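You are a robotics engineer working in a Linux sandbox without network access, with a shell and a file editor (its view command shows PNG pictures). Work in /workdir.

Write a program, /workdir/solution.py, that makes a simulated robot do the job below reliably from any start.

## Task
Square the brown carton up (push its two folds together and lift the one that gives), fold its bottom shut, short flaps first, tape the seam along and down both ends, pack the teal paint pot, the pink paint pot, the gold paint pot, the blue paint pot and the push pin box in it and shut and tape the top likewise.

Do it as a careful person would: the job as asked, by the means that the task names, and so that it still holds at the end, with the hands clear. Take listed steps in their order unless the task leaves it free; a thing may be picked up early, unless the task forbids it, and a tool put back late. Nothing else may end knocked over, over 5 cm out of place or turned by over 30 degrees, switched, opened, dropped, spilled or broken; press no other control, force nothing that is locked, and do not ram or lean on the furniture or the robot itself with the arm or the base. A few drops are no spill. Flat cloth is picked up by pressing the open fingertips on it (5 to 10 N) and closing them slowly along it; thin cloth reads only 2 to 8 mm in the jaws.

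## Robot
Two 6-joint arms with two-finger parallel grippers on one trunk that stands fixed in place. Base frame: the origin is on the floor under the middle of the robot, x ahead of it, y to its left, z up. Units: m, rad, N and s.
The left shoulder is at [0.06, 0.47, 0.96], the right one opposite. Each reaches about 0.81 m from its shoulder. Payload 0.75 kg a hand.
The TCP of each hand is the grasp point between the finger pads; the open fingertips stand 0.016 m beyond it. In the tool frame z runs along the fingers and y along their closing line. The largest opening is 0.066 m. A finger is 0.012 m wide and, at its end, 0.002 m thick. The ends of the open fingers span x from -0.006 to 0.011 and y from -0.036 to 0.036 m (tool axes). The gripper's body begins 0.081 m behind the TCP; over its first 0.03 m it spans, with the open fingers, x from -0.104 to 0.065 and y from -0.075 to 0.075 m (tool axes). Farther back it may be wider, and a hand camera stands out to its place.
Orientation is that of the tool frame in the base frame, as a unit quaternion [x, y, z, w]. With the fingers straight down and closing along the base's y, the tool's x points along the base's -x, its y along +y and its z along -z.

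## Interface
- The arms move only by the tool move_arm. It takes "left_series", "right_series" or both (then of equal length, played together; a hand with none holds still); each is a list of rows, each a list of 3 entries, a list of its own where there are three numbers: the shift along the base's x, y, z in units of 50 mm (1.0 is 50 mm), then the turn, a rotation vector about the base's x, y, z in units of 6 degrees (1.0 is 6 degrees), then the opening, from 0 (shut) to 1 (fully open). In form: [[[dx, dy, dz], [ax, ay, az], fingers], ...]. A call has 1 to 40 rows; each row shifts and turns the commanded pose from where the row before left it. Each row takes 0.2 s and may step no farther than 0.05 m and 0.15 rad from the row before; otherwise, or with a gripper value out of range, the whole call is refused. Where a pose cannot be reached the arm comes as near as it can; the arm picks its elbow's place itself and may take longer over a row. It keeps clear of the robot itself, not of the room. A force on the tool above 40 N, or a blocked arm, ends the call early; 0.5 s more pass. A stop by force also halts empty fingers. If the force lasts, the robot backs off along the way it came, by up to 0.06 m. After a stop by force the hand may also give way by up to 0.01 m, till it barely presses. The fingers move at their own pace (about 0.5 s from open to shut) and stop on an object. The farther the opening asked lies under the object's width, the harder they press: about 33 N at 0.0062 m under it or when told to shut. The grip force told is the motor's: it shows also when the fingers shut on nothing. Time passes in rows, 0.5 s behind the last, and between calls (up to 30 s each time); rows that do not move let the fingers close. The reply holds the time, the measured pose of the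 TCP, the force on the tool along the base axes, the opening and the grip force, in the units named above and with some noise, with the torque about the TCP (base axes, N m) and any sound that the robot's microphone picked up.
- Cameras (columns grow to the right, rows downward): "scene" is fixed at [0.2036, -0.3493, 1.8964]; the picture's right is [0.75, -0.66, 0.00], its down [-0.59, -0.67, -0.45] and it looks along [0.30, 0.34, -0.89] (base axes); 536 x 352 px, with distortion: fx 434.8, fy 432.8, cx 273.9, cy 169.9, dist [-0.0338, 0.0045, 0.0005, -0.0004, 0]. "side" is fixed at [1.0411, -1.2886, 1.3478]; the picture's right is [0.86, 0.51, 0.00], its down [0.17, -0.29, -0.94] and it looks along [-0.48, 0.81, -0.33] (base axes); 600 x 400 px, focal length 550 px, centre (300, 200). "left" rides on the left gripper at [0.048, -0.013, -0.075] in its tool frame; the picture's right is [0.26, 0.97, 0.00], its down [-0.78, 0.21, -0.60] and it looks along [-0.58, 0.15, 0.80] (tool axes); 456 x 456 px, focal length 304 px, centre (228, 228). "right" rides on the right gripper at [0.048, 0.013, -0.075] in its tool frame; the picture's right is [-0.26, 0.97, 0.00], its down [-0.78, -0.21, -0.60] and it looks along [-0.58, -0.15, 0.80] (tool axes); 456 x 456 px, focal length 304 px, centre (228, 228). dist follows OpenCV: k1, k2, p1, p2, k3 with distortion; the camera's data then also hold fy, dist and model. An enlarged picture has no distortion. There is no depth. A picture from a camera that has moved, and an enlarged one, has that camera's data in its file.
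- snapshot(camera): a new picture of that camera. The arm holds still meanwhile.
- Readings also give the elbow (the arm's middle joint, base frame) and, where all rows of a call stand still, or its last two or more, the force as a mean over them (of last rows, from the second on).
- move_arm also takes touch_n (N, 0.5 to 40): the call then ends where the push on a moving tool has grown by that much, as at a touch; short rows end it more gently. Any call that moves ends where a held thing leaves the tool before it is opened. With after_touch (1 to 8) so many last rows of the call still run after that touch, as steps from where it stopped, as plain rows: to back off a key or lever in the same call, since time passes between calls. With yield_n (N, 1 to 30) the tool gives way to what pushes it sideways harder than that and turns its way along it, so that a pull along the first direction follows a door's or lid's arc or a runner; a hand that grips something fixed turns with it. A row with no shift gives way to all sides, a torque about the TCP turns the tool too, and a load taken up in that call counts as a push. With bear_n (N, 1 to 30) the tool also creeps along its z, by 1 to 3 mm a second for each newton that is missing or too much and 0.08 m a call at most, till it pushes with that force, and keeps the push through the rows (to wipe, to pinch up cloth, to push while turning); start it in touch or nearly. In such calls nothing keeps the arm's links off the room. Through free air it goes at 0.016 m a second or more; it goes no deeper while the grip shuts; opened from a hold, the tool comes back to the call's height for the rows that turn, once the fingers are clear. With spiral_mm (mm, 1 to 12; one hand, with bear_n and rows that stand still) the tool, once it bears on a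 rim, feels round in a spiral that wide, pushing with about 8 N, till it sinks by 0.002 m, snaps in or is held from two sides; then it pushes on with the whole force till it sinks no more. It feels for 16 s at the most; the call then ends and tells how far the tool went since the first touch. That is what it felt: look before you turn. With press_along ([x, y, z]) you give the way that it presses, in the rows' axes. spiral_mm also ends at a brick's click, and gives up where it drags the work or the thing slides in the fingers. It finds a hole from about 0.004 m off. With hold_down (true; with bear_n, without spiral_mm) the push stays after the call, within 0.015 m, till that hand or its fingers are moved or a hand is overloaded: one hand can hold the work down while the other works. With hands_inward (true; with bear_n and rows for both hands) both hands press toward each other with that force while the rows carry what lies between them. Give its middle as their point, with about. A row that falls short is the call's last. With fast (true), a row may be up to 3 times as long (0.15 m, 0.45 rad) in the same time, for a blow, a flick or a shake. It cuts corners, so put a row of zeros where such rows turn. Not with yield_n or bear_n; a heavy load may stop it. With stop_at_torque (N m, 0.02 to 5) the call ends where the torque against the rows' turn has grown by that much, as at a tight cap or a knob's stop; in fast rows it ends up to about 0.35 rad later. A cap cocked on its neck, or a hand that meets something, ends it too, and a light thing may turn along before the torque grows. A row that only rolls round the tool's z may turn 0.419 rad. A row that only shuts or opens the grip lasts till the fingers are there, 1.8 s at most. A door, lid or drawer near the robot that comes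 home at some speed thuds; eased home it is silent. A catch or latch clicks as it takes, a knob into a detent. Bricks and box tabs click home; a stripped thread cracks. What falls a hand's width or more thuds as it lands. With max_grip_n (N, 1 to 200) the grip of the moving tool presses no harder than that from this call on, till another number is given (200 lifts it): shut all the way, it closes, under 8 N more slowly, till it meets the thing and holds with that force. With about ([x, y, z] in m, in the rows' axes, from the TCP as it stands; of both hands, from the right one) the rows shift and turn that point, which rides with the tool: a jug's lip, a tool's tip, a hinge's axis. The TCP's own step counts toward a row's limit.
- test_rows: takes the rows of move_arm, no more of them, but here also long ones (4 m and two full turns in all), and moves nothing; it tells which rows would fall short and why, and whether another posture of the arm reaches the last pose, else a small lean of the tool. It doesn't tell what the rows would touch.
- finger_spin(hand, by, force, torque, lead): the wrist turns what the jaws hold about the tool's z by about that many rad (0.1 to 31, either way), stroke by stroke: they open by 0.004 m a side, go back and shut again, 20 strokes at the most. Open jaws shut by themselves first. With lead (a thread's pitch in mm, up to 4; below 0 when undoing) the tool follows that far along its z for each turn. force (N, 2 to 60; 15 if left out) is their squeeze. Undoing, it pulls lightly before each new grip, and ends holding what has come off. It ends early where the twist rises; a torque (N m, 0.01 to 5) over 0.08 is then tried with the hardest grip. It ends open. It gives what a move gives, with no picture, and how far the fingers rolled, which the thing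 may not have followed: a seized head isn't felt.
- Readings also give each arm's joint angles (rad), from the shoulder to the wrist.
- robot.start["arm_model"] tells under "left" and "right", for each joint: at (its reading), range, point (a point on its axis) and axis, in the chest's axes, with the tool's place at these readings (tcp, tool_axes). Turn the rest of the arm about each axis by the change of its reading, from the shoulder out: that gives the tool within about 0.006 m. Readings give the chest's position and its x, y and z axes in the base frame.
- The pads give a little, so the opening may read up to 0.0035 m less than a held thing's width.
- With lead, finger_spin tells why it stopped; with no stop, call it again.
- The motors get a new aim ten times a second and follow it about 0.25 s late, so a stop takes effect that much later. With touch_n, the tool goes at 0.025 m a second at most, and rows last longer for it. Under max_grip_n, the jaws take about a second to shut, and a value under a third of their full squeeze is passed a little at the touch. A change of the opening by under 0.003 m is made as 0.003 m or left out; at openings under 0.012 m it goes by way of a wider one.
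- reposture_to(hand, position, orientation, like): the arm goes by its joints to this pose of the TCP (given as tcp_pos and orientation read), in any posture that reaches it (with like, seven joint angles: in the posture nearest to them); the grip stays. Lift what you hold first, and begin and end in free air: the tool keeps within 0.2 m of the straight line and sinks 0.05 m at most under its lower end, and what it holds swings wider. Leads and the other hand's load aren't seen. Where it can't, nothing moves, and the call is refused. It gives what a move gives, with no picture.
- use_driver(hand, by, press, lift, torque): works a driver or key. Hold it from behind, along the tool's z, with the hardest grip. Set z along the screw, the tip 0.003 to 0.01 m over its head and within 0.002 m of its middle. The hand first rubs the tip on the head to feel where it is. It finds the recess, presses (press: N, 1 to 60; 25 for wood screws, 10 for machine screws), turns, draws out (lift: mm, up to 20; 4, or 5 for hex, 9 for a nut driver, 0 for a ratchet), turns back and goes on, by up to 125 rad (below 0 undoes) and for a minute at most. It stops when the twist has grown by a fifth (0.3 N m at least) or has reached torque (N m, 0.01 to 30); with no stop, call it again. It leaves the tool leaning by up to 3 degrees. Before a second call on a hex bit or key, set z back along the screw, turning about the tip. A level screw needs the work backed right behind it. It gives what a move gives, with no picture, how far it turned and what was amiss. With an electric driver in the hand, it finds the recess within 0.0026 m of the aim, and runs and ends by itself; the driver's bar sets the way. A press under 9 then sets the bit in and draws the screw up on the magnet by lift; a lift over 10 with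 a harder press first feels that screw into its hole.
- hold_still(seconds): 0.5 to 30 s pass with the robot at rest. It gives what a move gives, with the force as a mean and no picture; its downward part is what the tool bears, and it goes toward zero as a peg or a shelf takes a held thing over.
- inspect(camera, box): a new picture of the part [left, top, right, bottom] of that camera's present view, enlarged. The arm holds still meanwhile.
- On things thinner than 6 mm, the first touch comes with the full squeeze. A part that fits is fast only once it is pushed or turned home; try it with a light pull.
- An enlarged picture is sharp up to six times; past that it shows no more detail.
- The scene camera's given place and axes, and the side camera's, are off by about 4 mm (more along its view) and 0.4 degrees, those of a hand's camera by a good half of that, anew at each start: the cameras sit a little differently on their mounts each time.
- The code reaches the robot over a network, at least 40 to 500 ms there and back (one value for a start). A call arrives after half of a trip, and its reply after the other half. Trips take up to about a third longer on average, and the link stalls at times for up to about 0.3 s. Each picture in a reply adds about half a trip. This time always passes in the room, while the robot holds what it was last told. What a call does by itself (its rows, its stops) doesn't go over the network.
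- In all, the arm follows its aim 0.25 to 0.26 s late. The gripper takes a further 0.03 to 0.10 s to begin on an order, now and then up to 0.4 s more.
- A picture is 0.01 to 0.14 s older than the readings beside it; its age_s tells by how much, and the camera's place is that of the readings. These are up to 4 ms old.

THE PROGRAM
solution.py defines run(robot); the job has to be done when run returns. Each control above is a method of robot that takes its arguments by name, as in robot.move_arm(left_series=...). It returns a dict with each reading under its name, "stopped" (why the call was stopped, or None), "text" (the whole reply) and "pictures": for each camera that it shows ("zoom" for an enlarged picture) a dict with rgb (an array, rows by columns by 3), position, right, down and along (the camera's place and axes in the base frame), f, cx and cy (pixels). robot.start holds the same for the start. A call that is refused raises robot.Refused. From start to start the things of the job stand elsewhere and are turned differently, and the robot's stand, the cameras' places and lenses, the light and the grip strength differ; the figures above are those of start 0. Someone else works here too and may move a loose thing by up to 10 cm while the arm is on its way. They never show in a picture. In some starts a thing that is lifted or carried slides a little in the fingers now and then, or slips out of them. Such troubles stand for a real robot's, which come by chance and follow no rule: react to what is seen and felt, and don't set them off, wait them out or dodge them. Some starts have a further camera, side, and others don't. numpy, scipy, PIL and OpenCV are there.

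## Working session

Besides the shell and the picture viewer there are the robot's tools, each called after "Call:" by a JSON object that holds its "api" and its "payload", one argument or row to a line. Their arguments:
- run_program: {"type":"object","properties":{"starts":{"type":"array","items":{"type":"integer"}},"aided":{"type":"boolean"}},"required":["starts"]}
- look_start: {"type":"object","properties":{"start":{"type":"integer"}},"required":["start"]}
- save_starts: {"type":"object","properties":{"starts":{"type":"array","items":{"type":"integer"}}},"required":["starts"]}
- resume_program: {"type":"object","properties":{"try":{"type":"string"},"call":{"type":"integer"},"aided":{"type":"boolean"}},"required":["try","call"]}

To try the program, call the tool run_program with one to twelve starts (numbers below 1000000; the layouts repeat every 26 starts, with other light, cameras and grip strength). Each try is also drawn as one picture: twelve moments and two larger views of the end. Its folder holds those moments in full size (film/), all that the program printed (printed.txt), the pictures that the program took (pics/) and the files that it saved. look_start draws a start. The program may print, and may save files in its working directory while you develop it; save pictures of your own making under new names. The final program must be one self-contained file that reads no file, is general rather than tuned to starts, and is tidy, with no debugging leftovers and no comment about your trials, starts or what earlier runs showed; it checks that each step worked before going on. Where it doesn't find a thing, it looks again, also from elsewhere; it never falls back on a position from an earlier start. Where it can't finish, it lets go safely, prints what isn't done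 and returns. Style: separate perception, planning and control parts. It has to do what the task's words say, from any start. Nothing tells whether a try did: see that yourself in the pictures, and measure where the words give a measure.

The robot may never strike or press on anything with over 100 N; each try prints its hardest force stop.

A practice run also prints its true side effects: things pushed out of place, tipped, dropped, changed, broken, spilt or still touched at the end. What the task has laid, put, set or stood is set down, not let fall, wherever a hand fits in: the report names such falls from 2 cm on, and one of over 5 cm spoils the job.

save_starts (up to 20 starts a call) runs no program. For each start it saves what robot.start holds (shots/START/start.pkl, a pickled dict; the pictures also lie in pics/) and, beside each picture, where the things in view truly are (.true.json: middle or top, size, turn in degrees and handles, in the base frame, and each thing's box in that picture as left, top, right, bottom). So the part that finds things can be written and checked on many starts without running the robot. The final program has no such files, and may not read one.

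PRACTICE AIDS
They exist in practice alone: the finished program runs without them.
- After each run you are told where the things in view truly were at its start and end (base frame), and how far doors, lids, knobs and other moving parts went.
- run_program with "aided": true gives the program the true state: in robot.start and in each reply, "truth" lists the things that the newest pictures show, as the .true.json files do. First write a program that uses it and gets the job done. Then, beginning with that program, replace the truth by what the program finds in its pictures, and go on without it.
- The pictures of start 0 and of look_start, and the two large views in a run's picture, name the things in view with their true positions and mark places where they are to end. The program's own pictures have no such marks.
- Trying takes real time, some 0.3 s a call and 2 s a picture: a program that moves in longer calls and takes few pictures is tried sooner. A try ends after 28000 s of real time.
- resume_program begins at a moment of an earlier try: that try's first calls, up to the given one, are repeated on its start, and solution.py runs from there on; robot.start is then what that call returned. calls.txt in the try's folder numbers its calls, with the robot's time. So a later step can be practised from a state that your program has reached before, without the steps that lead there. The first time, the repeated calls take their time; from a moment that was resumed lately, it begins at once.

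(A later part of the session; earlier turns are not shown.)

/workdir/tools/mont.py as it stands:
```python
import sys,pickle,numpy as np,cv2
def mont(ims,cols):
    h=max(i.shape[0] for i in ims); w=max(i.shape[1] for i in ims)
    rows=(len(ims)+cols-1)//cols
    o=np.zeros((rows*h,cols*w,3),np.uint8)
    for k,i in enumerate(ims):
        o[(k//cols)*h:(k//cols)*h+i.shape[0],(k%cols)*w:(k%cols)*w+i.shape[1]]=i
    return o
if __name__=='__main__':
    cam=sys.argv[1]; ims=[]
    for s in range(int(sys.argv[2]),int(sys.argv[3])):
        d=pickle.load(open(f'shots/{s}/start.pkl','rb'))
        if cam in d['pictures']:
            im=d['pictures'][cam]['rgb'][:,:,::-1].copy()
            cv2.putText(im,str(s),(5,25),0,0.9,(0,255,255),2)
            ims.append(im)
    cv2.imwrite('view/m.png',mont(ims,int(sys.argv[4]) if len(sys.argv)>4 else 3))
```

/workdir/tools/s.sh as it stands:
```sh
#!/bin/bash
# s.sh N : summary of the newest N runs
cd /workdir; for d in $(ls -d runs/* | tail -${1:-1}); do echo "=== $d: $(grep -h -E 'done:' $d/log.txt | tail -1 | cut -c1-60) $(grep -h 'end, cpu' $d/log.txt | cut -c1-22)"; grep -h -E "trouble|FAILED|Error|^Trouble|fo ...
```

Call:
{"api": "run_program", "payload": {
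  "starts": [156,157,158,159,160,161,162,163,164,165,168,169],
  "aided": true
}}

```text
start 156: the program ran to its end; ended at 1894 s after 1013 calls; force stops 0; side effects: none; picture: runs/163_start156/film.png
truly, at the start (base frame, m): brown carton middle [0.417, 0.004, 0.742], turned -87.0 degrees; teal paint pot middle [0.517, 0.235, 0.76], turned -48.0 degrees; brown carton inside top [0.375, 0.002, 0.818], turned -87.0 degrees; pink paint pot middle [0.573, 0.396, 0.76], turned -60.0 degrees; gold paint pot middle [0.695, -0.201, 0.76], turned -109.0 degrees; blue paint pot middle [0.707, -0.291, 0.76], turned -93.0 degrees; push pin box middle [0.477, 0.344, 0.757], turned -54.0 degrees; brown carton left bottom flap middle [0.334, 0.03, 0.748], turned to 0.0 degrees (shut 90.0, open 0.0); brown carton left wall middle [0.416, 0.034, 0.748], turned to 2.0 degrees (shut 90.0, open 0.0); red tape gun middle [0.432, -0.408, 0.769], turned 11.0 degrees; brown carton front bottom flap middle [0.331, 0.0, 0.742], turned to 0.0 degrees (shut 90.0, open 0.0); brown carton left top flap middle [0.498, 0.038, 0.748], turned to 0.0 degrees (shut 90.0, open 0.0); brown carton front top flap middle [0.504, 0.009, 0.742], turned to 0.0 degrees (shut 90.0, open 0.0)
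truly, at the end (base frame, m): brown carton middle [0.387, -0.127, 0.79], turned 149.0 degrees; teal paint pot middle [0.338, -0.052, 0.767], turned 58.0 degrees; brown carton inside top [0.427, -0.061, 0.748], turned 149.0 degrees; pink paint pot middle [0.471, -0.133, 0.767], turned 171.0 degrees; gold paint pot middle [0.371, 0.006, 0.767], turned -38.0 degrees; blue paint pot middle [0.51, -0.07, 0.767], turned -82.0 degrees; push pin box middle [0.418, -0.068, 0.764], turned 18.0 degrees; red tape gun middle [0.437, -0.412, 0.769], turned 27.0 degrees
truly, parts that move: brown carton left bottom flap turns from 90 (shut) to 0 (open) degrees: 0 at the start, -0.4 to 138.6 on the way, 89.7 at the end; brown carton left wall turns from 90 (shut) to 0 (open) degrees: 2 at the start, 2 to 134.2 on the way, 88 at the end; brown carton front bottom flap turns from 90 (shut) to 0 (open) degrees: 0 at the start, -1.8 to 90.3 on the way, 90 at the end; brown carton left top flap turns from 90 (shut) to 0 (open) degrees: 0 at the start, -1.3 to 124 on the way, 90 at the end; brown carton front top flap turns from 90 (shut) to 0 (open) degrees: 0 at the start, -48.9 to 90.3 on the way, 90.2 at the end; brown carton back wall turns from 90 (shut) to 0 (open) degrees: 178 at the start, 45.8 to 178 on the way, 92 at the end; brown carton back bottom flap turns from 90 (shut) to 0 (open) degrees: 0 at the start, -6.2 to 90.3 on the way, 90 at the end; brown carton back top flap turns from 90 (shut) to 0 (open) degrees: 0 at the start, -42.6 to 90.3 on the way, 90.3 at the end

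start 157: the program ran to its end; ended at 1623 s after 1000 calls; force stops 0; side effects: none; picture: runs/163_start157/film.png
truly, at the start (base frame, m): brown carton middle [0.448, 0.084, 0.742], turned -84.0 degrees; teal paint pot middle [0.639, 0.237, 0.76], turned -64.0 degrees; brown carton inside top [0.406, 0.079, 0.818], turned -84.0 degrees; pink paint pot middle [0.718, 0.362, 0.76], turned -105.0 degrees; gold paint pot middle [0.565, -0.28, 0.76], turned -73.0 degrees; blue paint pot middle [0.672, -0.277, 0.76], turned -100.0 degrees; push pin box middle [0.477, 0.373, 0.757], turned -91.0 degrees; brown carton back bottom flap middle [0.378, -0.074, 0.751], turned to 0.0 degrees (shut 90.0, open 0.0); brown carton left bottom flap middle [0.363, 0.105, 0.748], turned to 0.0 degrees (shut 90.0, open 0.0); brown carton back wall middle [0.464, -0.066, 0.751], turned to 178.0 degrees (shut 90.0, open 0.0); brown carton left wall middle [0.445, 0.113, 0.748], turned to 2.0 degrees (shut 90.0, open 0.0); brown carton front bottom flap middle [0.362, 0.075, 0.742], turned to 0.0 degrees (shut 90.0, open 0.0); brown carton left top flap middle [0.527, 0.122, 0.748], turned to 0.0 degrees (shut 90.0, open 0.0); brown carton back top flap middle [0.55, -0.057, 0.751], turned to 0.0 degrees (shut 90.0, open 0.0); brown carton front top flap middle [0.534, 0.092, 0.742], turned to 0.0 degrees (shut 90.0, open 0.0)
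truly, at the end (base frame, m): brown carton middle [0.389, -0.131, 0.79], turned 151.0 degrees; teal paint pot middle [0.477, -0.132, 0.767], turned 145.0 degrees; brown carton inside top [0.427, -0.065, 0.748], turned 151.0 degrees; pink paint pot middle [0.343, -0.063, 0.767], turned 120.0 degrees; gold paint pot middle [0.508, -0.067, 0.767], turned -42.0 degrees; blue paint pot middle [0.375, 0.005, 0.767], turned -30.0 degrees; push pin box middle [0.418, -0.079, 0.764], turned -161.0 degrees
truly, parts that move: brown carton back bottom flap turns from 90 (shut) to 0 (open) degrees: 0 at the start, -8.5 to 90.3 on the way, 90 at the end; brown carton left bottom flap turns from 90 (shut) to 0 (open) degrees: 0 at the start, -0.3 to 136.7 on the way, 89.7 at the end; brown carton back wall turns from 90 (shut) to 0 (open) degrees: 178 at the start, 45 to 178 on the way, 91.1 at the end; brown carton left wall turns from 90 (shut) to 0 (open) degrees: 2 at the start, 2 to 135 on the way, 88.9 at the end; brown carton front bottom flap turns from 90 (shut) to 0 (open) degrees: 0 at the start, -3.7 to 90.3 on the way, 90 at the end; brown carton left top flap turns from 90 (shut) to 0 (open) degrees: 0 at the start, -1.4 to 123.4 on the way, 90 at the end; brown carton back top flap turns from 90 (shut) to 0 (open) degrees: 0 at the start, -45.1 to 90.3 on the way, 90.3 at the end; brown carton front top flap turns from 90 (shut) to 0 (open) degrees: 0 at the start, -47.3 to 90.3 on the way, 90.2 at the end

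start 158: the program ran to its end; ended at 2177 s after 1318 calls; force stops 0; side effects: none; picture: runs/163_start158/film.png
truly, at the start (base frame, m): teal paint pot middle [0.704, 0.212, 0.76], turned -116.0 degrees; brown carton inside top [0.409, 0.091, 0.818], turned -80.0 degrees; pink paint pot middle [0.598, 0.367, 0.76], turned -60.0 degrees; gold paint pot middle [0.68, -0.13, 0.76], turned -95.0 degrees; blue paint pot middle [0.653, -0.289, 0.76], turned -70.0 degrees; push pin box middle [0.525, 0.275, 0.757], turned -87.0 degrees; brown carton back bottom flap middle [0.392, -0.065, 0.751], turned to 0.0 degrees (shut 90.0, open 0.0); brown carton right bottom flap middle [0.401, -0.094, 0.744], turned to -0.0 degrees (shut 90.0, open 0.0); brown carton back wall middle [0.477, -0.05, 0.751], turned to 178.0 degrees (shut 90.0, open 0.0); brown carton right wall middle [0.482, -0.079, 0.744], turned to 2.0 degrees (shut 90.0, open 0.0); brown carton front bottom flap middle [0.366, 0.083, 0.742], turned to 0.0 degrees (shut 90.0, open 0.0); brown carton left bottom flap middle [0.364, 0.113, 0.748], turned to 0.0 degrees (shut 90.0, open 0.0); brown carton back top flap middle [0.562, -0.034, 0.751], turned to 0.0 degrees (shut 90.0, open 0.0); brown carton right top flap middle [0.563, -0.065, 0.744], turned to -0.0 degrees (shut 90.0, open 0.0); brown carton left wall middle [0.445, 0.128, 0.748], turned to 2.0 degrees (shut 90.0, open 0.0); brown carton front top flap middle [0.536, 0.113, 0.742], turned to 0.0 degrees (shut 90.0, open 0.0)
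truly, at the end (base frame, m): brown carton middle [0.465, 0.012, 0.79], turned -31.0 degrees; teal paint pot middle [0.513, -0.066, 0.767], turned -70.0 degrees; brown carton inside top [0.425, -0.053, 0.748], turned -31.0 degrees; pink paint pot middle [0.379, 0.021, 0.767], turned -11.0 degrees; gold paint pot middle [0.342, -0.044, 0.767], turned 115.0 degrees; blue paint pot middle [0.478, -0.127, 0.767], turned 147.0 degrees; push pin box middle [0.434, -0.048, 0.764], turned -163.0 degrees; red tape gun middle [0.556, -0.416, 0.769], turned -15.0 degrees
truly, parts that move: brown carton back bottom flap turns from 90 (shut) to 0 (open) degrees: 0 at the start, -10.8 to 90.3 on the way, 90 at the end; brown carton right bottom flap turns from 90 (shut) to 0 (open) degrees: -0 at the start, -0.9 to 137.3 on the way, 89.7 at the end; brown carton back wall turns from 90 (shut) to 0 (open) degrees: 178 at the start, 45 to 178 on the way, 92 at the end; brown carton right wall turns from 90 (shut) to 0 (open) degrees: 2 at the start, 2 to 135 on the way, 88 at the end; brown carton front bottom flap turns from 90 (shut) to 0 (open) degrees: 0 at the start, -4.2 to 90.3 on the way, 90 at the end; brown carton left bottom flap turns from 90 (shut) to 0 (open) degrees: 0 at the start, -0.3 to 137.1 on the way, 89.7 at the end; brown carton back top flap turns from 90 (shut) to 0 (open) degrees: 0 at the start, -48.3 to 90.3 on the way, 90.1 at the end; brown carton right top flap turns from 90 (shut) to 0 (open) degrees: -0 at the start, -0.6 to 126.3 on the way, 89.9 at the end

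start 159: the program ran to its end; ended at 1659 s after 987 calls; force stops 0; side effects: none; picture: runs/163_start159/film.png
truly, at the start (base frame, m): teal paint pot middle [0.613, 0.225, 0.76], turned -90.0 degrees; brown carton inside top [0.401, 0.143, 0.818], turned -117.0 degrees; pink paint pot middle [0.617, 0.343, 0.76], turned -94.0 degrees; gold paint pot middle [0.48, -0.281, 0.76], turned -126.0 degrees; blue paint pot middle [0.655, -0.269, 0.76], turned -120.0 degrees; push pin box middle [0.441, 0.373, 0.757], turned -86.0 degrees; brown carton back wall middle [0.369, -0.01, 0.751], turned to 178.0 degrees (shut 90.0, open 0.0); brown carton right wall middle [0.356, -0.037, 0.744], turned to 2.0 degrees (shut 90.0, open 0.0); brown carton right top flap middle [0.429, -0.075, 0.744], turned to -0.0 degrees (shut 90.0, open 0.0); brown carton back top flap middle [0.446, -0.05, 0.751], turned to 0.0 degrees (shut 90.0, open 0.0); brown carton right bottom flap middle [0.282, 0.001, 0.744], turned to -0.0 degrees (shut 90.0, open 0.0); brown carton back bottom flap middle [0.293, 0.029, 0.751], turned to 0.0 degrees (shut 90.0, open 0.0); brown carton left bottom flap middle [0.378, 0.188, 0.748], turned to 0.0 degrees (shut 90.0, open 0.0); brown carton front top flap middle [0.515, 0.084, 0.742], turned to 0.0 degrees (shut 90.0, open 0.0); brown carton front bottom flap middle [0.361, 0.163, 0.742], turned to 0.0 degrees (shut 90.0, open 0.0); brown carton left wall middle [0.452, 0.15, 0.748], turned to 2.0 degrees (shut 90.0, open 0.0)
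truly, at the end (base frame, m): brown carton middle [0.384, -0.116, 0.79], turned 149.0 degrees; teal paint pot middle [0.338, -0.037, 0.767], turned -16.0 degrees; brown carton inside top [0.423, -0.05, 0.748], turned 149.0 degrees; pink paint pot middle [0.474, -0.12, 0.767], turned 154.0 degrees; gold paint pot middle [0.507, -0.061, 0.767], turned -169.0 degrees; blue paint pot middle [0.37, 0.018, 0.767], turned -47.0 degrees; push pin box middle [0.423, -0.047, 0.764], turned 4.0 degrees; red tape gun middle [0.507, -0.425, 0.769], turned 13.0 degrees
truly, parts that move: brown carton back wall turns from 90 (shut) to 0 (open) degrees: 178 at the start, 45.3 to 178 on the way, 90.7 at the end; brown carton right wall turns from 90 (shut) to 0 (open) degrees: 2 at the start, 2 to 134.7 on the way, 89.3 at the end; brown carton right top flap turns from 90 (shut) to 0 (open) degrees: -0 at the start, -0 to 127.3 on the way, 89.9 at the end; brown carton back top flap turns from 90 (shut) to 0 (open) degrees: 0 at the start, -41.4 to 90.3 on the way, 90.2 at the end; brown carton right bottom flap turns from 90 (shut) to 0 (open) degrees: -0 at the start, -0.7 to 137.1 on the way, 89.7 at the end; brown carton back bottom flap turns from 90 (shut) to 0 (open) degrees: 0 at the start, -8 to 90.3 on the way, 90 at the end; brown carton left bottom flap turns from 90 (shut) to 0 (open) degrees: 0 at the start, -0.6 to 137 on the way, 89.7 at the end; brown carton front top flap turns from 90 (shut) to 0 (open) degrees: 0 at the start, -50.5 to 90.3 on the way, 90.2 at the end

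start 160: the program ran to its end; ended at 1736 s after 999 calls; force stops 0; side effects: none; picture: runs/163_start160/film.png
truly, at the start (base frame, m): brown carton middle [0.463, 0.093, 0.742], turned -93.0 degrees; teal paint pot middle [0.59, 0.215, 0.76], turned -79.0 degrees; brown carton inside top [0.421, 0.095, 0.818], turned -93.0 degrees; pink paint pot middle [0.61, 0.323, 0.76], turned -102.0 degrees; gold paint pot middle [0.499, -0.311, 0.76], turned -84.0 degrees; blue paint pot middle [0.743, -0.343, 0.76], turned -105.0 degrees; push pin box middle [0.463, 0.291, 0.757], turned -90.0 degrees; brown carton back bottom flap middle [0.369, -0.053, 0.751], turned to 0.0 degrees (shut 90.0, open 0.0); brown carton back wall middle [0.455, -0.057, 0.751], turned to 178.0 degrees (shut 90.0, open 0.0); brown carton left bottom flap middle [0.382, 0.127, 0.748], turned to 0.0 degrees (shut 90.0, open 0.0); brown carton front bottom flap middle [0.377, 0.097, 0.742], turned to 0.0 degrees (shut 90.0, open 0.0); brown carton left wall middle [0.464, 0.123, 0.748], turned to 2.0 degrees (shut 90.0, open 0.0); brown carton back top flap middle [0.542, -0.061, 0.751], turned to 0.0 degrees (shut 90.0, open 0.0); brown carton left top flap middle [0.547, 0.119, 0.748], turned to 0.0 degrees (shut 90.0, open 0.0); brown carton front top flap middle [0.549, 0.088, 0.742], turned to 0.0 degrees (shut 90.0, open 0.0); red tape gun middle [0.505, -0.478, 0.769], turned 4.0 degrees
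truly, at the end (base frame, m): brown carton middle [0.395, -0.127, 0.79], turned 150.0 degrees; teal paint pot middle [0.345, -0.053, 0.767], turned 27.0 degrees; brown carton inside top [0.433, -0.061, 0.748], turned 150.0 degrees; pink paint pot middle [0.483, -0.127, 0.767], turned 161.0 degrees; gold paint pot middle [0.377, 0.01, 0.767], turned -70.0 degrees; blue paint pot middle [0.517, -0.064, 0.767], turned -76.0 degrees; push pin box middle [0.426, -0.066, 0.764], turned 7.0 degrees; red tape gun middle [0.505, -0.483, 0.769], turned 16.0 degrees
truly, parts that move: brown carton back bottom flap turns from 90 (shut) to 0 (open) degrees: 0 at the start, -6.7 to 90.3 on the way, 90 at the end; brown carton back wall turns from 90 (shut) to 0 (open) degrees: 178 at the start, 46.8 to 178 on the way, 92.2 at the end; brown carton left bottom flap turns from 90 (shut) to 0 (open) degrees: 0 at the start, -0.5 to 137.2 on the way, 89.7 at the end; brown carton front bottom flap turns from 90 (shut) to 0 (open) degrees: 0 at the start, -3.3 to 90.3 on the way, 90 at the end; brown carton left wall turns from 90 (shut) to 0 (open) degrees: 2 at the start, 2 to 133.2 on the way, 87.8 at the end; brown carton back top flap turns from 90 (shut) to 0 (open) degrees: 0 at the start, -48.7 to 90.3 on the way, 90.3 at the end; brown carton left top flap turns from 90 (shut) to 0 (open) degrees: 0 at the start, -1.3 to 125.7 on the way, 90 at the end; brown carton front top flap turns from 90 (shut) to 0 (open) degrees: 0 at the start, -51.1 to 90.3 on the way, 90.2 at the end

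start 161: the program ran to its end; ended at 2297 s after 1327 calls; force stops 0; side effects: none; picture: runs/163_start161/film.png
truly, at the start (base frame, m): brown carton middle [0.475, 0.01, 0.742], turned -105.0 degrees; teal paint pot middle [0.556, 0.215, 0.76], turned -73.0 degrees; brown carton inside top [0.434, 0.021, 0.818], turned -105.0 degrees; pink paint pot middle [0.674, 0.346, 0.76], turned -45.0 degrees; gold paint pot middle [0.657, -0.217, 0.76], turned -73.0 degrees; blue paint pot middle [0.7, -0.296, 0.76], turned -94.0 degrees; push pin box middle [0.381, 0.287, 0.757], turned -58.0 degrees; brown carton left bottom flap middle [0.404, 0.061, 0.748], turned to 0.0 degrees (shut 90.0, open 0.0); brown carton front bottom flap middle [0.392, 0.033, 0.742], turned to 0.0 degrees (shut 90.0, open 0.0); brown carton left wall middle [0.483, 0.039, 0.748], turned to 2.0 degrees (shut 90.0, open 0.0); brown carton left top flap middle [0.563, 0.017, 0.748], turned to 0.0 degrees (shut 90.0, open 0.0); red tape gun middle [0.551, -0.427, 0.769], turned 3.0 degrees; brown carton front top flap middle [0.558, -0.013, 0.742], turned to 0.0 degrees (shut 90.0, open 0.0)
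truly, at the end (base frame, m): brown carton middle [0.392, -0.123, 0.79], turned 151.0 degrees; teal paint pot middle [0.48, -0.122, 0.767], turned 119.0 degrees; brown carton inside top [0.429, -0.056, 0.748], turned 151.0 degrees; pink paint pot middle [0.342, -0.048, 0.767], turned 169.0 degrees; gold paint pot middle [0.377, 0.018, 0.767], turned -11.0 degrees; blue paint pot middle [0.511, -0.062, 0.767], turned -75.0 degrees; push pin box middle [0.421, -0.063, 0.764], turned 17.0 degrees; red tape gun middle [0.559, -0.434, 0.769], turned 22.0 degrees
truly, parts that move: brown carton left bottom flap turns from 90 (shut) to 0 (open) degrees: 0 at the start, -0.1 to 138.9 on the way, 89.7 at the end; brown carton front bottom flap turns from 90 (shut) to 0 (open) degrees: 0 at the start, -2.4 to 90.3 on the way, 90 at the end; brown carton left wall turns from 90 (shut) to 0 (open) degrees: 2 at the start, 2 to 134 on the way, 88.3 at the end; brown carton left top flap turns from 90 (shut) to 0 (open) degrees: 0 at the start, -1.3 to 123.1 on the way, 90 at the end; brown carton front top flap turns from 90 (shut) to 0 (open) degrees: 0 at the start, -46.3 to 90.3 on the way, 90.2 at the end; brown carton back bottom flap turns from 90 (shut) to 0 (open) degrees: 0 at the start, -8.7 to 90.3 on the way, 90 at the end; brown carton back wall turns from 90 (shut) to 0 (open) degrees: 178 at the start, 46 to 178 on the way, 91.7 at the end; brown carton right bottom flap turns from 90 (shut) to 0 (open) degrees: -0 at the start, -0 to 137.1 on the way, 89.7 at the end

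start 162: the program ran to its end; ended at 2017 s after 1182 calls; force stops 0; side effects: none; picture: runs/163_start162/film.png
truly, at the start (base frame, m): brown carton middle [0.481, -0.009, 0.742], turned -92.0 degrees; teal paint pot middle [0.594, 0.271, 0.76], turned -104.0 degrees; brown carton inside top [0.439, -0.007, 0.818], turned -92.0 degrees; pink paint pot middle [0.601, 0.401, 0.76], turned -66.0 degrees; gold paint pot middle [0.676, -0.211, 0.76], turned -90.0 degrees; blue paint pot middle [0.732, -0.319, 0.76], turned -137.0 degrees; push pin box middle [0.409, 0.262, 0.757], turned -84.0 degrees; brown carton left bottom flap middle [0.4, 0.025, 0.748], turned to 0.0 degrees (shut 90.0, open 0.0); brown carton front bottom flap middle [0.395, -0.005, 0.742], turned to 0.0 degrees (shut 90.0, open 0.0); brown carton left wall middle [0.482, 0.021, 0.748], turned to 2.0 degrees (shut 90.0, open 0.0); brown carton left top flap middle [0.565, 0.018, 0.748], turned to 0.0 degrees (shut 90.0, open 0.0); brown carton front top flap middle [0.567, -0.012, 0.742], turned to 0.0 degrees (shut 90.0, open 0.0); brown carton back bottom flap middle [0.389, -0.155, 0.751], turned to 0.0 degrees (shut 90.0, open 0.0); brown carton back wall middle [0.475, -0.158, 0.751], turned to 178.0 degrees (shut 90.0, open 0.0); brown carton right bottom flap middle [0.392, -0.185, 0.744], turned to -0.0 degrees (shut 90.0, open 0.0); brown carton right wall middle [0.474, -0.189, 0.744], turned to 2.0 degrees (shut 90.0, open 0.0)
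truly, at the end (base frame, m): brown carton middle [0.394, -0.133, 0.79], turned 152.0 degrees; teal paint pot middle [0.341, -0.063, 0.767], turned 37.0 degrees; brown carton inside top [0.43, -0.065, 0.748], turned 152.0 degrees; pink paint pot middle [0.48, -0.132, 0.767], turned 152.0 degrees; gold paint pot middle [0.376, 0.009, 0.767], turned -26.0 degrees; blue paint pot middle [0.513, -0.07, 0.767], turned -120.0 degrees; push pin box middle [0.421, -0.074, 0.764], turned 21.0 degrees; red tape gun middle [0.498, -0.406, 0.769], turned -14.0 degrees
truly, parts that move: brown carton left bottom flap turns from 90 (shut) to 0 (open) degrees: 0 at the start, -0.3 to 138.1 on the way, 89.7 at the end; brown carton front bottom flap turns from 90 (shut) to 0 (open) degrees: 0 at the start, -4.4 to 90.3 on the way, 90 at the end; brown carton left wall turns from 90 (shut) to 0 (open) degrees: 2 at the start, 2 to 134.5 on the way, 88.3 at the end; brown carton left top flap turns from 90 (shut) to 0 (open) degrees: 0 at the start, -1.3 to 123.7 on the way, 90 at the end; brown carton front top flap turns from 90 (shut) to 0 (open) degrees: 0 at the start, -48.2 to 90.3 on the way, 90.2 at the end; brown carton back bottom flap turns from 90 (shut) to 0 (open) degrees: 0 at the start, -9 to 90.3 on the way, 90 at the end; brown carton back wall turns from 90 (shut) to 0 (open) degrees: 178 at the start, 45.5 to 178 on the way, 91.7 at the end; brown carton right bottom flap turns from 90 (shut) to 0 (open) degrees: -0 at the start, -0 to 137 on the way, 89.7 at the end

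start 163: the program ran to its end; ended at 2102 s after 1015 calls; force stops 0; side effects: none; picture: runs/163_start163/film.png
truly, at the start (base frame, m): teal paint pot middle [0.653, 0.152, 0.76], turned -71.0 degrees; brown carton inside top [0.325, 0.04, 0.818], turned -65.0 degrees; pink paint pot middle [0.523, 0.237, 0.76], turned -78.0 degrees; gold paint pot middle [0.421, -0.302, 0.76], turned -77.0 degrees; blue paint pot middle [0.449, -0.403, 0.76], turned -111.0 degrees; push pin box middle [0.353, 0.25, 0.757], turned -105.0 degrees; brown carton left top flap middle [0.425, 0.12, 0.748], turned to 0.0 degrees (shut 90.0, open 0.0); brown carton left wall middle [0.35, 0.085, 0.748], turned to 2.0 degrees (shut 90.0, open 0.0); brown carton back bottom flap middle [0.349, -0.114, 0.751], turned to 0.0 degrees (shut 90.0, open 0.0); brown carton front top flap middle [0.441, 0.095, 0.742], turned to 0.0 degrees (shut 90.0, open 0.0); brown carton right bottom flap middle [0.365, -0.14, 0.744], turned to -0.0 degrees (shut 90.0, open 0.0); brown carton back wall middle [0.427, -0.078, 0.751], turned to 178.0 degrees (shut 90.0, open 0.0); brown carton left bottom flap middle [0.275, 0.05, 0.748], turned to 0.0 degrees (shut 90.0, open 0.0); brown carton right wall middle [0.44, -0.105, 0.744], turned to 2.0 degrees (shut 90.0, open 0.0); brown carton front bottom flap middle [0.285, 0.021, 0.742], turned to 0.0 degrees (shut 90.0, open 0.0); brown carton back top flap middle [0.505, -0.041, 0.751], turned to 0.0 degrees (shut 90.0, open 0.0)
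truly, at the end (base frame, m): brown carton middle [0.391, -0.114, 0.79], turned 150.0 degrees; teal paint pot middle [0.342, -0.037, 0.767], turned 93.0 degrees; brown carton inside top [0.428, -0.047, 0.748], turned 150.0 degrees; pink paint pot middle [0.482, -0.111, 0.767], turned -175.0 degrees; gold paint pot middle [0.514, -0.054, 0.767], turned -138.0 degrees; blue paint pot middle [0.374, 0.022, 0.767], turned 93.0 degrees; push pin box middle [0.422, -0.054, 0.764], turned 18.0 degrees; red tape gun middle [0.433, -0.523, 0.769], turned 6.0 degrees
truly, parts that move: brown carton left top flap turns from 90 (shut) to 0 (open) degrees: 0 at the start, -1.3 to 129.9 on the way, 90 at the end; brown carton left wall turns from 90 (shut) to 0 (open) degrees: 2 at the start, 2 to 135 on the way, 88.9 at the end; brown carton back bottom flap turns from 90 (shut) to 0 (open) degrees: 0 at the start, -12.2 to 90.3 on the way, 90 at the end; brown carton front top flap turns from 90 (shut) to 0 (open) degrees: 0 at the start, -52.9 to 90.3 on the way, 90.2 at the end; brown carton right bottom flap turns from 90 (shut) to 0 (open) degrees: -0 at the start, -0.3 to 137.1 on the way, 89.7 at the end; brown carton back wall turns from 90 (shut) to 0 (open) degrees: 178 at the start, 45 to 178 on the way, 91.1 at the end; brown carton left bottom flap turns from 90 (shut) to 0 (open) degrees: 0 at the start, -0.3 to 137 on the way, 89.7 at the end; brown carton right wall turns from 90 (shut) to 0 (open) degrees: 2 at the start, 2 to 135 on the way, 88.9 at the end

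start 164: the program ran to its end; ended at 1637 s after 1004 calls; force stops 0; side effects: none; picture: runs/163_start164/film.png
truly, at the start (base frame, m): brown carton middle [0.332, 0.063, 0.742], turned -77.0 degrees; teal paint pot middle [0.48, 0.229, 0.76], turned -52.0 degrees; brown carton inside top [0.291, 0.054, 0.818], turned -77.0 degrees; pink paint pot middle [0.498, 0.382, 0.76], turned -85.0 degrees; gold paint pot middle [0.692, -0.212, 0.76], turned -76.0 degrees; blue paint pot middle [0.683, -0.312, 0.76], turned -72.0 degrees; push pin box middle [0.267, 0.233, 0.757], turned -80.0 degrees; brown carton left top flap middle [0.405, 0.111, 0.748], turned to 0.0 degrees (shut 90.0, open 0.0); brown carton left wall middle [0.325, 0.093, 0.748], turned to 2.0 degrees (shut 90.0, open 0.0); brown carton front top flap middle [0.416, 0.083, 0.742], turned to 0.0 degrees (shut 90.0, open 0.0); brown carton left bottom flap middle [0.245, 0.074, 0.748], turned to 0.0 degrees (shut 90.0, open 0.0); brown carton front bottom flap middle [0.248, 0.044, 0.742], turned to 0.0 degrees (shut 90.0, open 0.0); brown carton back top flap middle [0.45, -0.063, 0.751], turned to 0.0 degrees (shut 90.0, open 0.0); brown carton back wall middle [0.365, -0.083, 0.751], turned to 178.0 degrees (shut 90.0, open 0.0); red tape gun middle [0.381, -0.377, 0.769], turned 8.0 degrees; brown carton back bottom flap middle [0.281, -0.102, 0.751], turned to 0.0 degrees (shut 90.0, open 0.0)
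truly, at the end (base frame, m): brown carton middle [0.381, -0.124, 0.79], turned 149.0 degrees; teal paint pot middle [0.333, -0.047, 0.767], turned 53.0 degrees; brown carton inside top [0.42, -0.058, 0.748], turned 149.0 degrees; pink paint pot middle [0.467, -0.13, 0.767], turned 128.0 degrees; gold paint pot middle [0.503, -0.068, 0.767], turned -53.0 degrees; blue paint pot middle [0.369, 0.014, 0.767], turned -2.0 degrees; push pin box middle [0.414, -0.065, 0.764], turned -162.0 degrees; red tape gun middle [0.385, -0.375, 0.769], turned -1.0 degrees
truly, parts that move: brown carton left top flap turns from 90 (shut) to 0 (open) degrees: 0 at the start, -1.3 to 127 on the way, 90 at the end; brown carton left wall turns from 90 (shut) to 0 (open) degrees: 2 at the start, 2 to 135 on the way, 89.3 at the end; brown carton front top flap turns from 90 (shut) to 0 (open) degrees: 0 at the start, -47.9 to 90.3 on the way, 90.2 at the end; brown carton left bottom flap turns from 90 (shut) to 0 (open) degrees: 0 at the start, -0.9 to 137 on the way, 89.7 at the end; brown carton front bottom flap turns from 90 (shut) to 0 (open) degrees: 0 at the start, -0.6 to 90.3 on the way, 90 at the end; brown carton back top flap turns from 90 (shut) to 0 (open) degrees: 0 at the start, -45 to 90.3 on the way, 90.3 at the end; brown carton back wall turns from 90 (shut) to 0 (open) degrees: 178 at the start, 45 to 178 on the way, 90.7 at the end; brown carton back bottom flap turns from 90 (shut) to 0 (open) degrees: 0 at the start, -9.5 to 90.3 on the way, 90 at the end

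start 165: the program ran to its end; ended at 1979 s after 1062 calls; force stops 0; side effects: none; picture: runs/163_start165/film.png
truly, at the start (base frame, m): brown carton middle [0.424, -0.008, 0.742], turned -77.0 degrees; teal paint pot middle [0.545, 0.219, 0.76], turned -93.0 degrees; brown carton inside top [0.383, -0.017, 0.818], turned -77.0 degrees; pink paint pot middle [0.543, 0.321, 0.76], turned -101.0 degrees; gold paint pot middle [0.512, -0.285, 0.76], turned -104.0 degrees; blue paint pot middle [0.664, -0.3, 0.76], turned -113.0 degrees; push pin box middle [0.404, 0.224, 0.757], turned -107.0 degrees; brown carton back bottom flap middle [0.373, -0.173, 0.751], turned to 0.0 degrees (shut 90.0, open 0.0); brown carton back wall middle [0.457, -0.154, 0.751], turned to 178.0 degrees (shut 90.0, open 0.0); brown carton front bottom flap middle [0.34, -0.027, 0.742], turned to 0.0 degrees (shut 90.0, open 0.0); brown carton left bottom flap middle [0.337, 0.003, 0.748], turned to 0.0 degrees (shut 90.0, open 0.0); brown carton left wall middle [0.418, 0.021, 0.748], turned to 2.0 degrees (shut 90.0, open 0.0); brown carton back top flap middle [0.541, -0.135, 0.751], turned to 0.0 degrees (shut 90.0, open 0.0); brown carton left top flap middle [0.498, 0.039, 0.748], turned to 0.0 degrees (shut 90.0, open 0.0); brown carton front top flap middle [0.509, 0.011, 0.742], turned to 0.0 degrees (shut 90.0, open 0.0); red tape gun middle [0.472, -0.459, 0.769], turned 4.0 degrees
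truly, at the end (base frame, m): brown carton middle [0.39, -0.122, 0.79], turned 150.0 degrees; teal paint pot middle [0.342, -0.045, 0.767], turned 20.0 degrees; brown carton inside top [0.428, -0.055, 0.748], turned 150.0 degrees; pink paint pot middle [0.478, -0.125, 0.767], turned 150.0 degrees; gold paint pot middle [0.512, -0.063, 0.767], turned -157.0 degrees; blue paint pot middle [0.373, 0.013, 0.767], turned -59.0 degrees; push pin box middle [0.418, -0.063, 0.764], turned -161.0 degrees; red tape gun middle [0.468, -0.467, 0.769], turned 16.0 degrees
truly, parts that move: brown carton back bottom flap turns from 90 (shut) to 0 (open) degrees: 0 at the start, -8.6 to 90.3 on the way, 90 at the end; brown carton back wall turns from 90 (shut) to 0 (open) degrees: 178 at the start, 45 to 178 on the way, 91.7 at the end; brown carton front bottom flap turns from 90 (shut) to 0 (open) degrees: 0 at the start, -3.1 to 90.3 on the way, 90 at the end; brown carton left bottom flap turns from 90 (shut) to 0 (open) degrees: 0 at the start, -0.4 to 137.4 on the way, 89.7 at the end; brown carton left wall turns from 90 (shut) to 0 (open) degrees: 2 at the start, 2 to 135 on the way, 88.3 at the end; brown carton back top flap turns from 90 (shut) to 0 (open) degrees: 0 at the start, -47.3 to 90.3 on the way, 90.2 at the end; brown carton left top flap turns from 90 (shut) to 0 (open) degrees: 0 at the start, -1.3 to 125.1 on the way, 89.9 at the end; brown carton front top flap turns from 90 (shut) to 0 (open) degrees: 0 at the start, -45.5 to 90.3 on the way, 90.1 at the end

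start 168: the program ran to its end; ended at 1597 s after 965 calls; force stops 0; side effects: none; picture: runs/163_start168/film.png
truly, at the start (base frame, m): brown carton middle [0.426, 0.007, 0.742], turned -86.0 degrees; teal paint pot middle [0.507, 0.253, 0.76], turned -64.0 degrees; brown carton inside top [0.384, 0.003, 0.818], turned -86.0 degrees; pink paint pot middle [0.592, 0.364, 0.76], turned -87.0 degrees; gold paint pot middle [0.694, -0.236, 0.76], turned -105.0 degrees; blue paint pot middle [0.654, -0.324, 0.76], turned -105.0 degrees; push pin box middle [0.383, 0.262, 0.757], turned -58.0 degrees; brown carton left bottom flap middle [0.341, 0.03, 0.748], turned to 0.0 degrees (shut 90.0, open 0.0); brown carton left wall middle [0.424, 0.037, 0.748], turned to 2.0 degrees (shut 90.0, open 0.0); brown carton front bottom flap middle [0.34, 0.0, 0.742], turned to 0.0 degrees (shut 90.0, open 0.0); brown carton back bottom flap middle [0.351, -0.149, 0.751], turned to 0.0 degrees (shut 90.0, open 0.0); brown carton right bottom flap middle [0.357, -0.179, 0.744], turned to -0.0 degrees (shut 90.0, open 0.0); brown carton left top flap middle [0.506, 0.043, 0.748], turned to 0.0 degrees (shut 90.0, open 0.0); brown carton back wall middle [0.437, -0.143, 0.751], turned to 178.0 degrees (shut 90.0, open 0.0); brown carton right wall middle [0.44, -0.173, 0.744], turned to 2.0 degrees (shut 90.0, open 0.0); brown carton front top flap middle [0.512, 0.013, 0.742], turned to 0.0 degrees (shut 90.0, open 0.0)
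truly, at the end (base frame, m): brown carton middle [0.387, -0.123, 0.79], turned 149.0 degrees; teal paint pot middle [0.339, -0.046, 0.767], turned 40.0 degrees; brown carton inside top [0.427, -0.057, 0.748], turned 149.0 degrees; pink paint pot middle [0.476, -0.126, 0.767], turned 155.0 degrees; gold paint pot middle [0.375, 0.016, 0.767], turned -46.0 degrees; blue paint pot middle [0.511, -0.067, 0.767], turned -85.0 degrees; push pin box middle [0.421, -0.069, 0.764], turned 17.0 degrees; red tape gun middle [0.44, -0.407, 0.769], turned 23.0 degrees
truly, parts that move: brown carton left bottom flap turns from 90 (shut) to 0 (open) degrees: 0 at the start, -0.7 to 137.2 on the way, 89.7 at the end; brown carton left wall turns from 90 (shut) to 0 (open) degrees: 2 at the start, 2 to 133.1 on the way, 88.3 at the end; brown carton front bottom flap turns from 90 (shut) to 0 (open) degrees: 0 at the start, -5.7 to 90.3 on the way, 90 at the end; brown carton back bottom flap turns from 90 (shut) to 0 (open) degrees: 0 at the start, -8.7 to 90.3 on the way, 90 at the end; brown carton right bottom flap turns from 90 (shut) to 0 (open) degrees: -0 at the start, -0 to 137.1 on the way, 89.7 at the end; brown carton left top flap turns from 90 (shut) to 0 (open) degrees: 0 at the start, -1.3 to 127.3 on the way, 90 at the end; brown carton back wall turns from 90 (shut) to 0 (open) degrees: 178 at the start, 46.9 to 178 on the way, 91.7 at the end; brown carton right wall turns from 90 (shut) to 0 (open) degrees: 2 at the start, 2 to 133.1 on the way, 88.3 at the end

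start 169: the program ran to its end; ended at 1647 s after 1000 calls; force stops 0; side effects: none; picture: runs/163_start169/film.png
truly, at the start (base frame, m): brown carton middle [0.392, 0.043, 0.742], turned -73.0 degrees; teal paint pot middle [0.644, 0.103, 0.76], turned -89.0 degrees; brown carton inside top [0.352, 0.031, 0.818], turned -73.0 degrees; pink paint pot middle [0.609, 0.233, 0.76], turned -109.0 degrees; gold paint pot middle [0.463, -0.327, 0.76], turned -107.0 degrees; blue paint pot middle [0.576, -0.433, 0.76], turned -83.0 degrees; push pin box middle [0.421, 0.256, 0.757], turned -63.0 degrees; brown carton back bottom flap middle [0.355, -0.126, 0.751], turned to 0.0 degrees (shut 90.0, open 0.0); brown carton right bottom flap middle [0.367, -0.153, 0.744], turned to -0.0 degrees (shut 90.0, open 0.0); brown carton back wall middle [0.437, -0.1, 0.751], turned to 178.0 degrees (shut 90.0, open 0.0); brown carton right wall middle [0.446, -0.129, 0.744], turned to 2.0 degrees (shut 90.0, open 0.0); brown carton left wall middle [0.383, 0.072, 0.748], turned to 2.0 degrees (shut 90.0, open 0.0); brown carton left top flap middle [0.462, 0.097, 0.748], turned to 0.0 degrees (shut 90.0, open 0.0); brown carton right top flap middle [0.525, -0.104, 0.744], turned to -0.0 degrees (shut 90.0, open 0.0); brown carton back top flap middle [0.519, -0.074, 0.751], turned to 0.0 degrees (shut 90.0, open 0.0); brown carton left bottom flap middle [0.304, 0.047, 0.748], turned to 0.0 degrees (shut 90.0, open 0.0)
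truly, at the end (base frame, m): brown carton middle [0.384, -0.122, 0.79], turned 148.0 degrees; teal paint pot middle [0.337, -0.047, 0.767], turned 82.0 degrees; brown carton inside top [0.425, -0.057, 0.748], turned 148.0 degrees; pink paint pot middle [0.474, -0.128, 0.767], turned 149.0 degrees; gold paint pot middle [0.377, 0.018, 0.767], turned -133.0 degrees; blue paint pot middle [0.508, -0.071, 0.767], turned -136.0 degrees; push pin box middle [0.417, -0.065, 0.764], turned 15.0 degrees; red tape gun middle [0.381, -0.487, 0.769], turned 10.0 degrees
truly, parts that move: brown carton back bottom flap turns from 90 (shut) to 0 (open) degrees: 0 at the start, -5.2 to 90.3 on the way, 90 at the end; brown carton right bottom flap turns from 90 (shut) to 0 (open) degrees: -0 at the start, -0.3 to 137.1 on the way, 89.7 at the end; brown carton back wall turns from 90 (shut) to 0 (open) degrees: 178 at the start, 45 to 178 on the way, 90.8 at the end; brown carton right wall turns from 90 (shut) to 0 (open) degrees: 2 at the start, 2 to 135 on the way, 89.2 at the end; brown carton left wall turns from 90 (shut) to 0 (open) degrees: 2 at the start, 2 to 135 on the way, 89.2 at the end; brown carton left top flap turns from 90 (shut) to 0 (open) degrees: 0 at the start, -1.3 to 124 on the way, 90 at the end; brown carton right top flap turns from 90 (shut) to 0 (open) degrees: -0 at the start, -0.3 to 130.1 on the way, 90 at the end; brown carton back top flap turns from 90 (shut) to 0 (open) degrees: 0 at the start, -41.3 to 90.3 on the way, 90.3 at the end
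```

```bash
cd /workdir; tools/s.sh 12 170 10
```

```text
=== runs/163_start156: #1013 done: tidying up cpu 0 #1013 end, cpu 82.3 TR
#5 > search carton | TRUE 
=== runs/163_start157: #1000 done: tidying up cpu 0 #1000 end, cpu 74.6 TR
#5 > search carton | TRUE 
=== runs/163_start158: #1318 done: tidying up cpu 0 #1318 end, cpu 110.2 T
#5 > search carton | TRUE 
#1064 tape_holds left (np.True_, np.False_)
#1110 trouble with taping the seam: the tape does not lie all along the seam and down both ends
=== runs/163_start159: #987 done: tidying up cpu 0 #987 end, cpu 77.0 TRU
#5 > search carton | TRUE 
=== runs/163_start160: #999 done: tidying up cpu 0 #999 end, cpu 76.7 TRU
#5 > search carton | TRUE 
=== runs/163_start161: #1327 done: tidying up cpu 0 #1327 end, cpu 129.2 T
#5 > search carton | TRUE 
#35 > search tape gun | TRUE 
#442 tape_holds right (np.False_, np.False_)
#442 trouble with taping the seam: the tape does not lie all along the seam and down both ends
#713 trouble with pushing the teal paint pot into its corner: the teal paint pot cannot be seen in the carton
#1156 tape_holds right (np.False_, np.False_)
#1156 trouble with taping the seam: the tape does not lie all along the seam and down both ends
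=== runs/163_start162: #1182 done: tidying up cpu 0 #1182 end, cpu 108.1 T
#5 > search carton | TRUE 
#567     heard: thud stopped in row 8 (left hand): the held thing left the tool; the commanded pose is now the measured one
#569 trouble with packing the pink paint pot: stopped in row 8 (left hand): the held thing left the tool; the commanded pose is now the measured one
#1006 tape_holds left (np.False_, np.False_)
#1014 tape_holds right (np.False_, np.False_)
#1014 trouble with taping the seam: the tape does not lie all along the seam and down both ends
=== runs/163_start163: #1015 done: tidying up cpu 0 #1015 end, cpu 78.9 TR
#5 > search carton | TRUE 
=== runs/163_start164: #1004 done: tidying up cpu 0 #1004 end, cpu 76.7 TR
#5 > search carton | TRUE 
=== runs/163_start165: #1062 done: tidying up cpu 0 #1062 end, cpu 88.3 TR
#5 > search carton | TRUE 
=== runs/163_start168: #965 done: tidying up cpu 0 #965 end, cpu 75.7 TRU
#5 > search carton | TRUE 
=== runs/163_start169: #1000 done: tidying up cpu 0 #1000 end, cpu 80.0 TR
#5 > search carton | TRUE 
```

```bash
cd /workdir && ls && diff -r src old/src_163 && echo same && wc -l src/*.py && python3 tools/unused.py && ls runs | tail -15
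```

```text
__pycache__
dev
old
pics
runs
shots
solution.py
src
start0
tools
view
same
   280 src/a_geometry.py
   164 src/b_things.py
   192 src/c_vision.py
   162 src/d_finding.py
   220 src/e_planning.py
   373 src/f_steps.py
   251 src/g_control.py
   270 src/h_worker.py
   144 src/i_items.py
   632 src/j_job.py
    15 src/k_run.py
  2703 total
never read: ['_', 'run']
lines 2704 >120: 94 >140: 0 max 135
160_start132
161_start132
162_start132
163_start156
163_start157
163_start158
163_start159
163_start160
163_start161
163_start162
163_start163
163_start164
163_start165
163_start168
163_start169
```

```bash
cd /workdir && cat tools/w.sh tools/s.sh tools/ends.py tools/checks.py tools/b.sh
```

```text
#!/bin/bash
# w.sh run from to [width] [pattern to drop]
awk -v a=$2 -v b=$3 '{n=substr($1,2)+0} n>=a && n<=b' /workdir/runs/$1*/log.txt | grep -v -E "${5:-measure}" | sed 's/ *heard: rip.*/ rip/; s/ | TRUE.*//' | awk '{if ($2=="rip") printf "r "; else print}' | cut -c1-${4:-130}
#!/bin/bash
# s.sh N : summary of the newest N runs
cd /workdir; for d in $(ls -d runs/* | tail -${1:-1}); do echo "=== $d: $(grep -h -E 'done:' $d/log.txt | tail -1 | cut -c1-60) $(grep -h 'end, cpu' $d/log.txt | cut -c1-22)"; grep -h -E "trouble|FAILED|Error|^Trouble|force|thud|tape_holds.*False|> search" $d/log.txt | cut -c1-${2:-170} | head -${3:-12}; done
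"""ends.py RUN: for each start the last left (near end) and right (far end) check pictures"""
import sys,os; sys.path.insert(0,'/workdir/tools')
from checks import *
ims=[]
for run in sorted(r for r in os.listdir('/workdir/runs') if r.startswith(sys.argv[1]+'_')):
    P=pics(run)
    for cam in ('left','right'):
        for f in [f for f in P if f.endswith(cam+'.png')][::-1]:
            J=json.load(open(f[:-4]+'.json')); 
            if J['along'][2]>-.85: break
        im=cv2.imread(f); R=np.array([J['right'],J['down'],J['along']]); up=R@(0,0,1.)
        a=np.degrees(np.arctan2(up[0],-up[1])); c=(R@(np.array([.422,-.055,.80])-J['position'])); c=np.array([J['cx'],J['cy']])+J['f']*c[:2]/c[2]
        M=cv2.getRotationMatrix2D(tuple(c),a,.85); M[:,2]+=(130,95)-c
        im=cv2.warpAffine(im,M,(260,250)); im=np.clip(im*(150/np.percentile(im,90)),0,255).astype('uint8')
        cv2.putText(im,run.split('start')[1]+(' near' if cam=='left' else ' far'),(3,14),0,.5,(0,255,255),1); ims.append(im)
cv2.imwrite('/workdir/view/m.png',mont(ims,6))
"""checks.py RUN...: the pictures of the tape checks (a zoom followed by hand pictures, with the hands empty)"""
import sys,glob,json,cv2,numpy as np
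sys.path.insert(0,'/workdir/tools')
from mont import mont
def pics(run):
    d=sorted(glob.glob(f'/workdir/runs/{run}*'))[0]
    return sorted((f for f in glob.glob(d+'/pics/*.png') if not f.split('/')[-1].startswith('000')),key=lambda f:int(f.split('/')[-1].split('_')[0]))
if __name__=='__main__':
    P=pics(sys.argv[1]); a,b=int(sys.argv[2]),int(sys.argv[3]); ims=[]
    for f in P[a:b or None]:
        im=cv2.resize(cv2.imread(f),(300,300),interpolation=cv2.INTER_AREA); cv2.putText(im,f.split('/')[-1][:-4],(3,14),0,.5,(0,255,255),1); ims.append(im)
    cv2.imwrite('/workdir/view/m.png',mont(ims,5))
#!/bin/bash
# build a development version: b.sh trialfile
cd /workdir; cat src/*.py dev/harness.py dev/$1.py > solution.py; python3 -m py_compile solution.py && python3 -m pyflakes solution.py 2>/dev/null | grep -v redefinition; true
```

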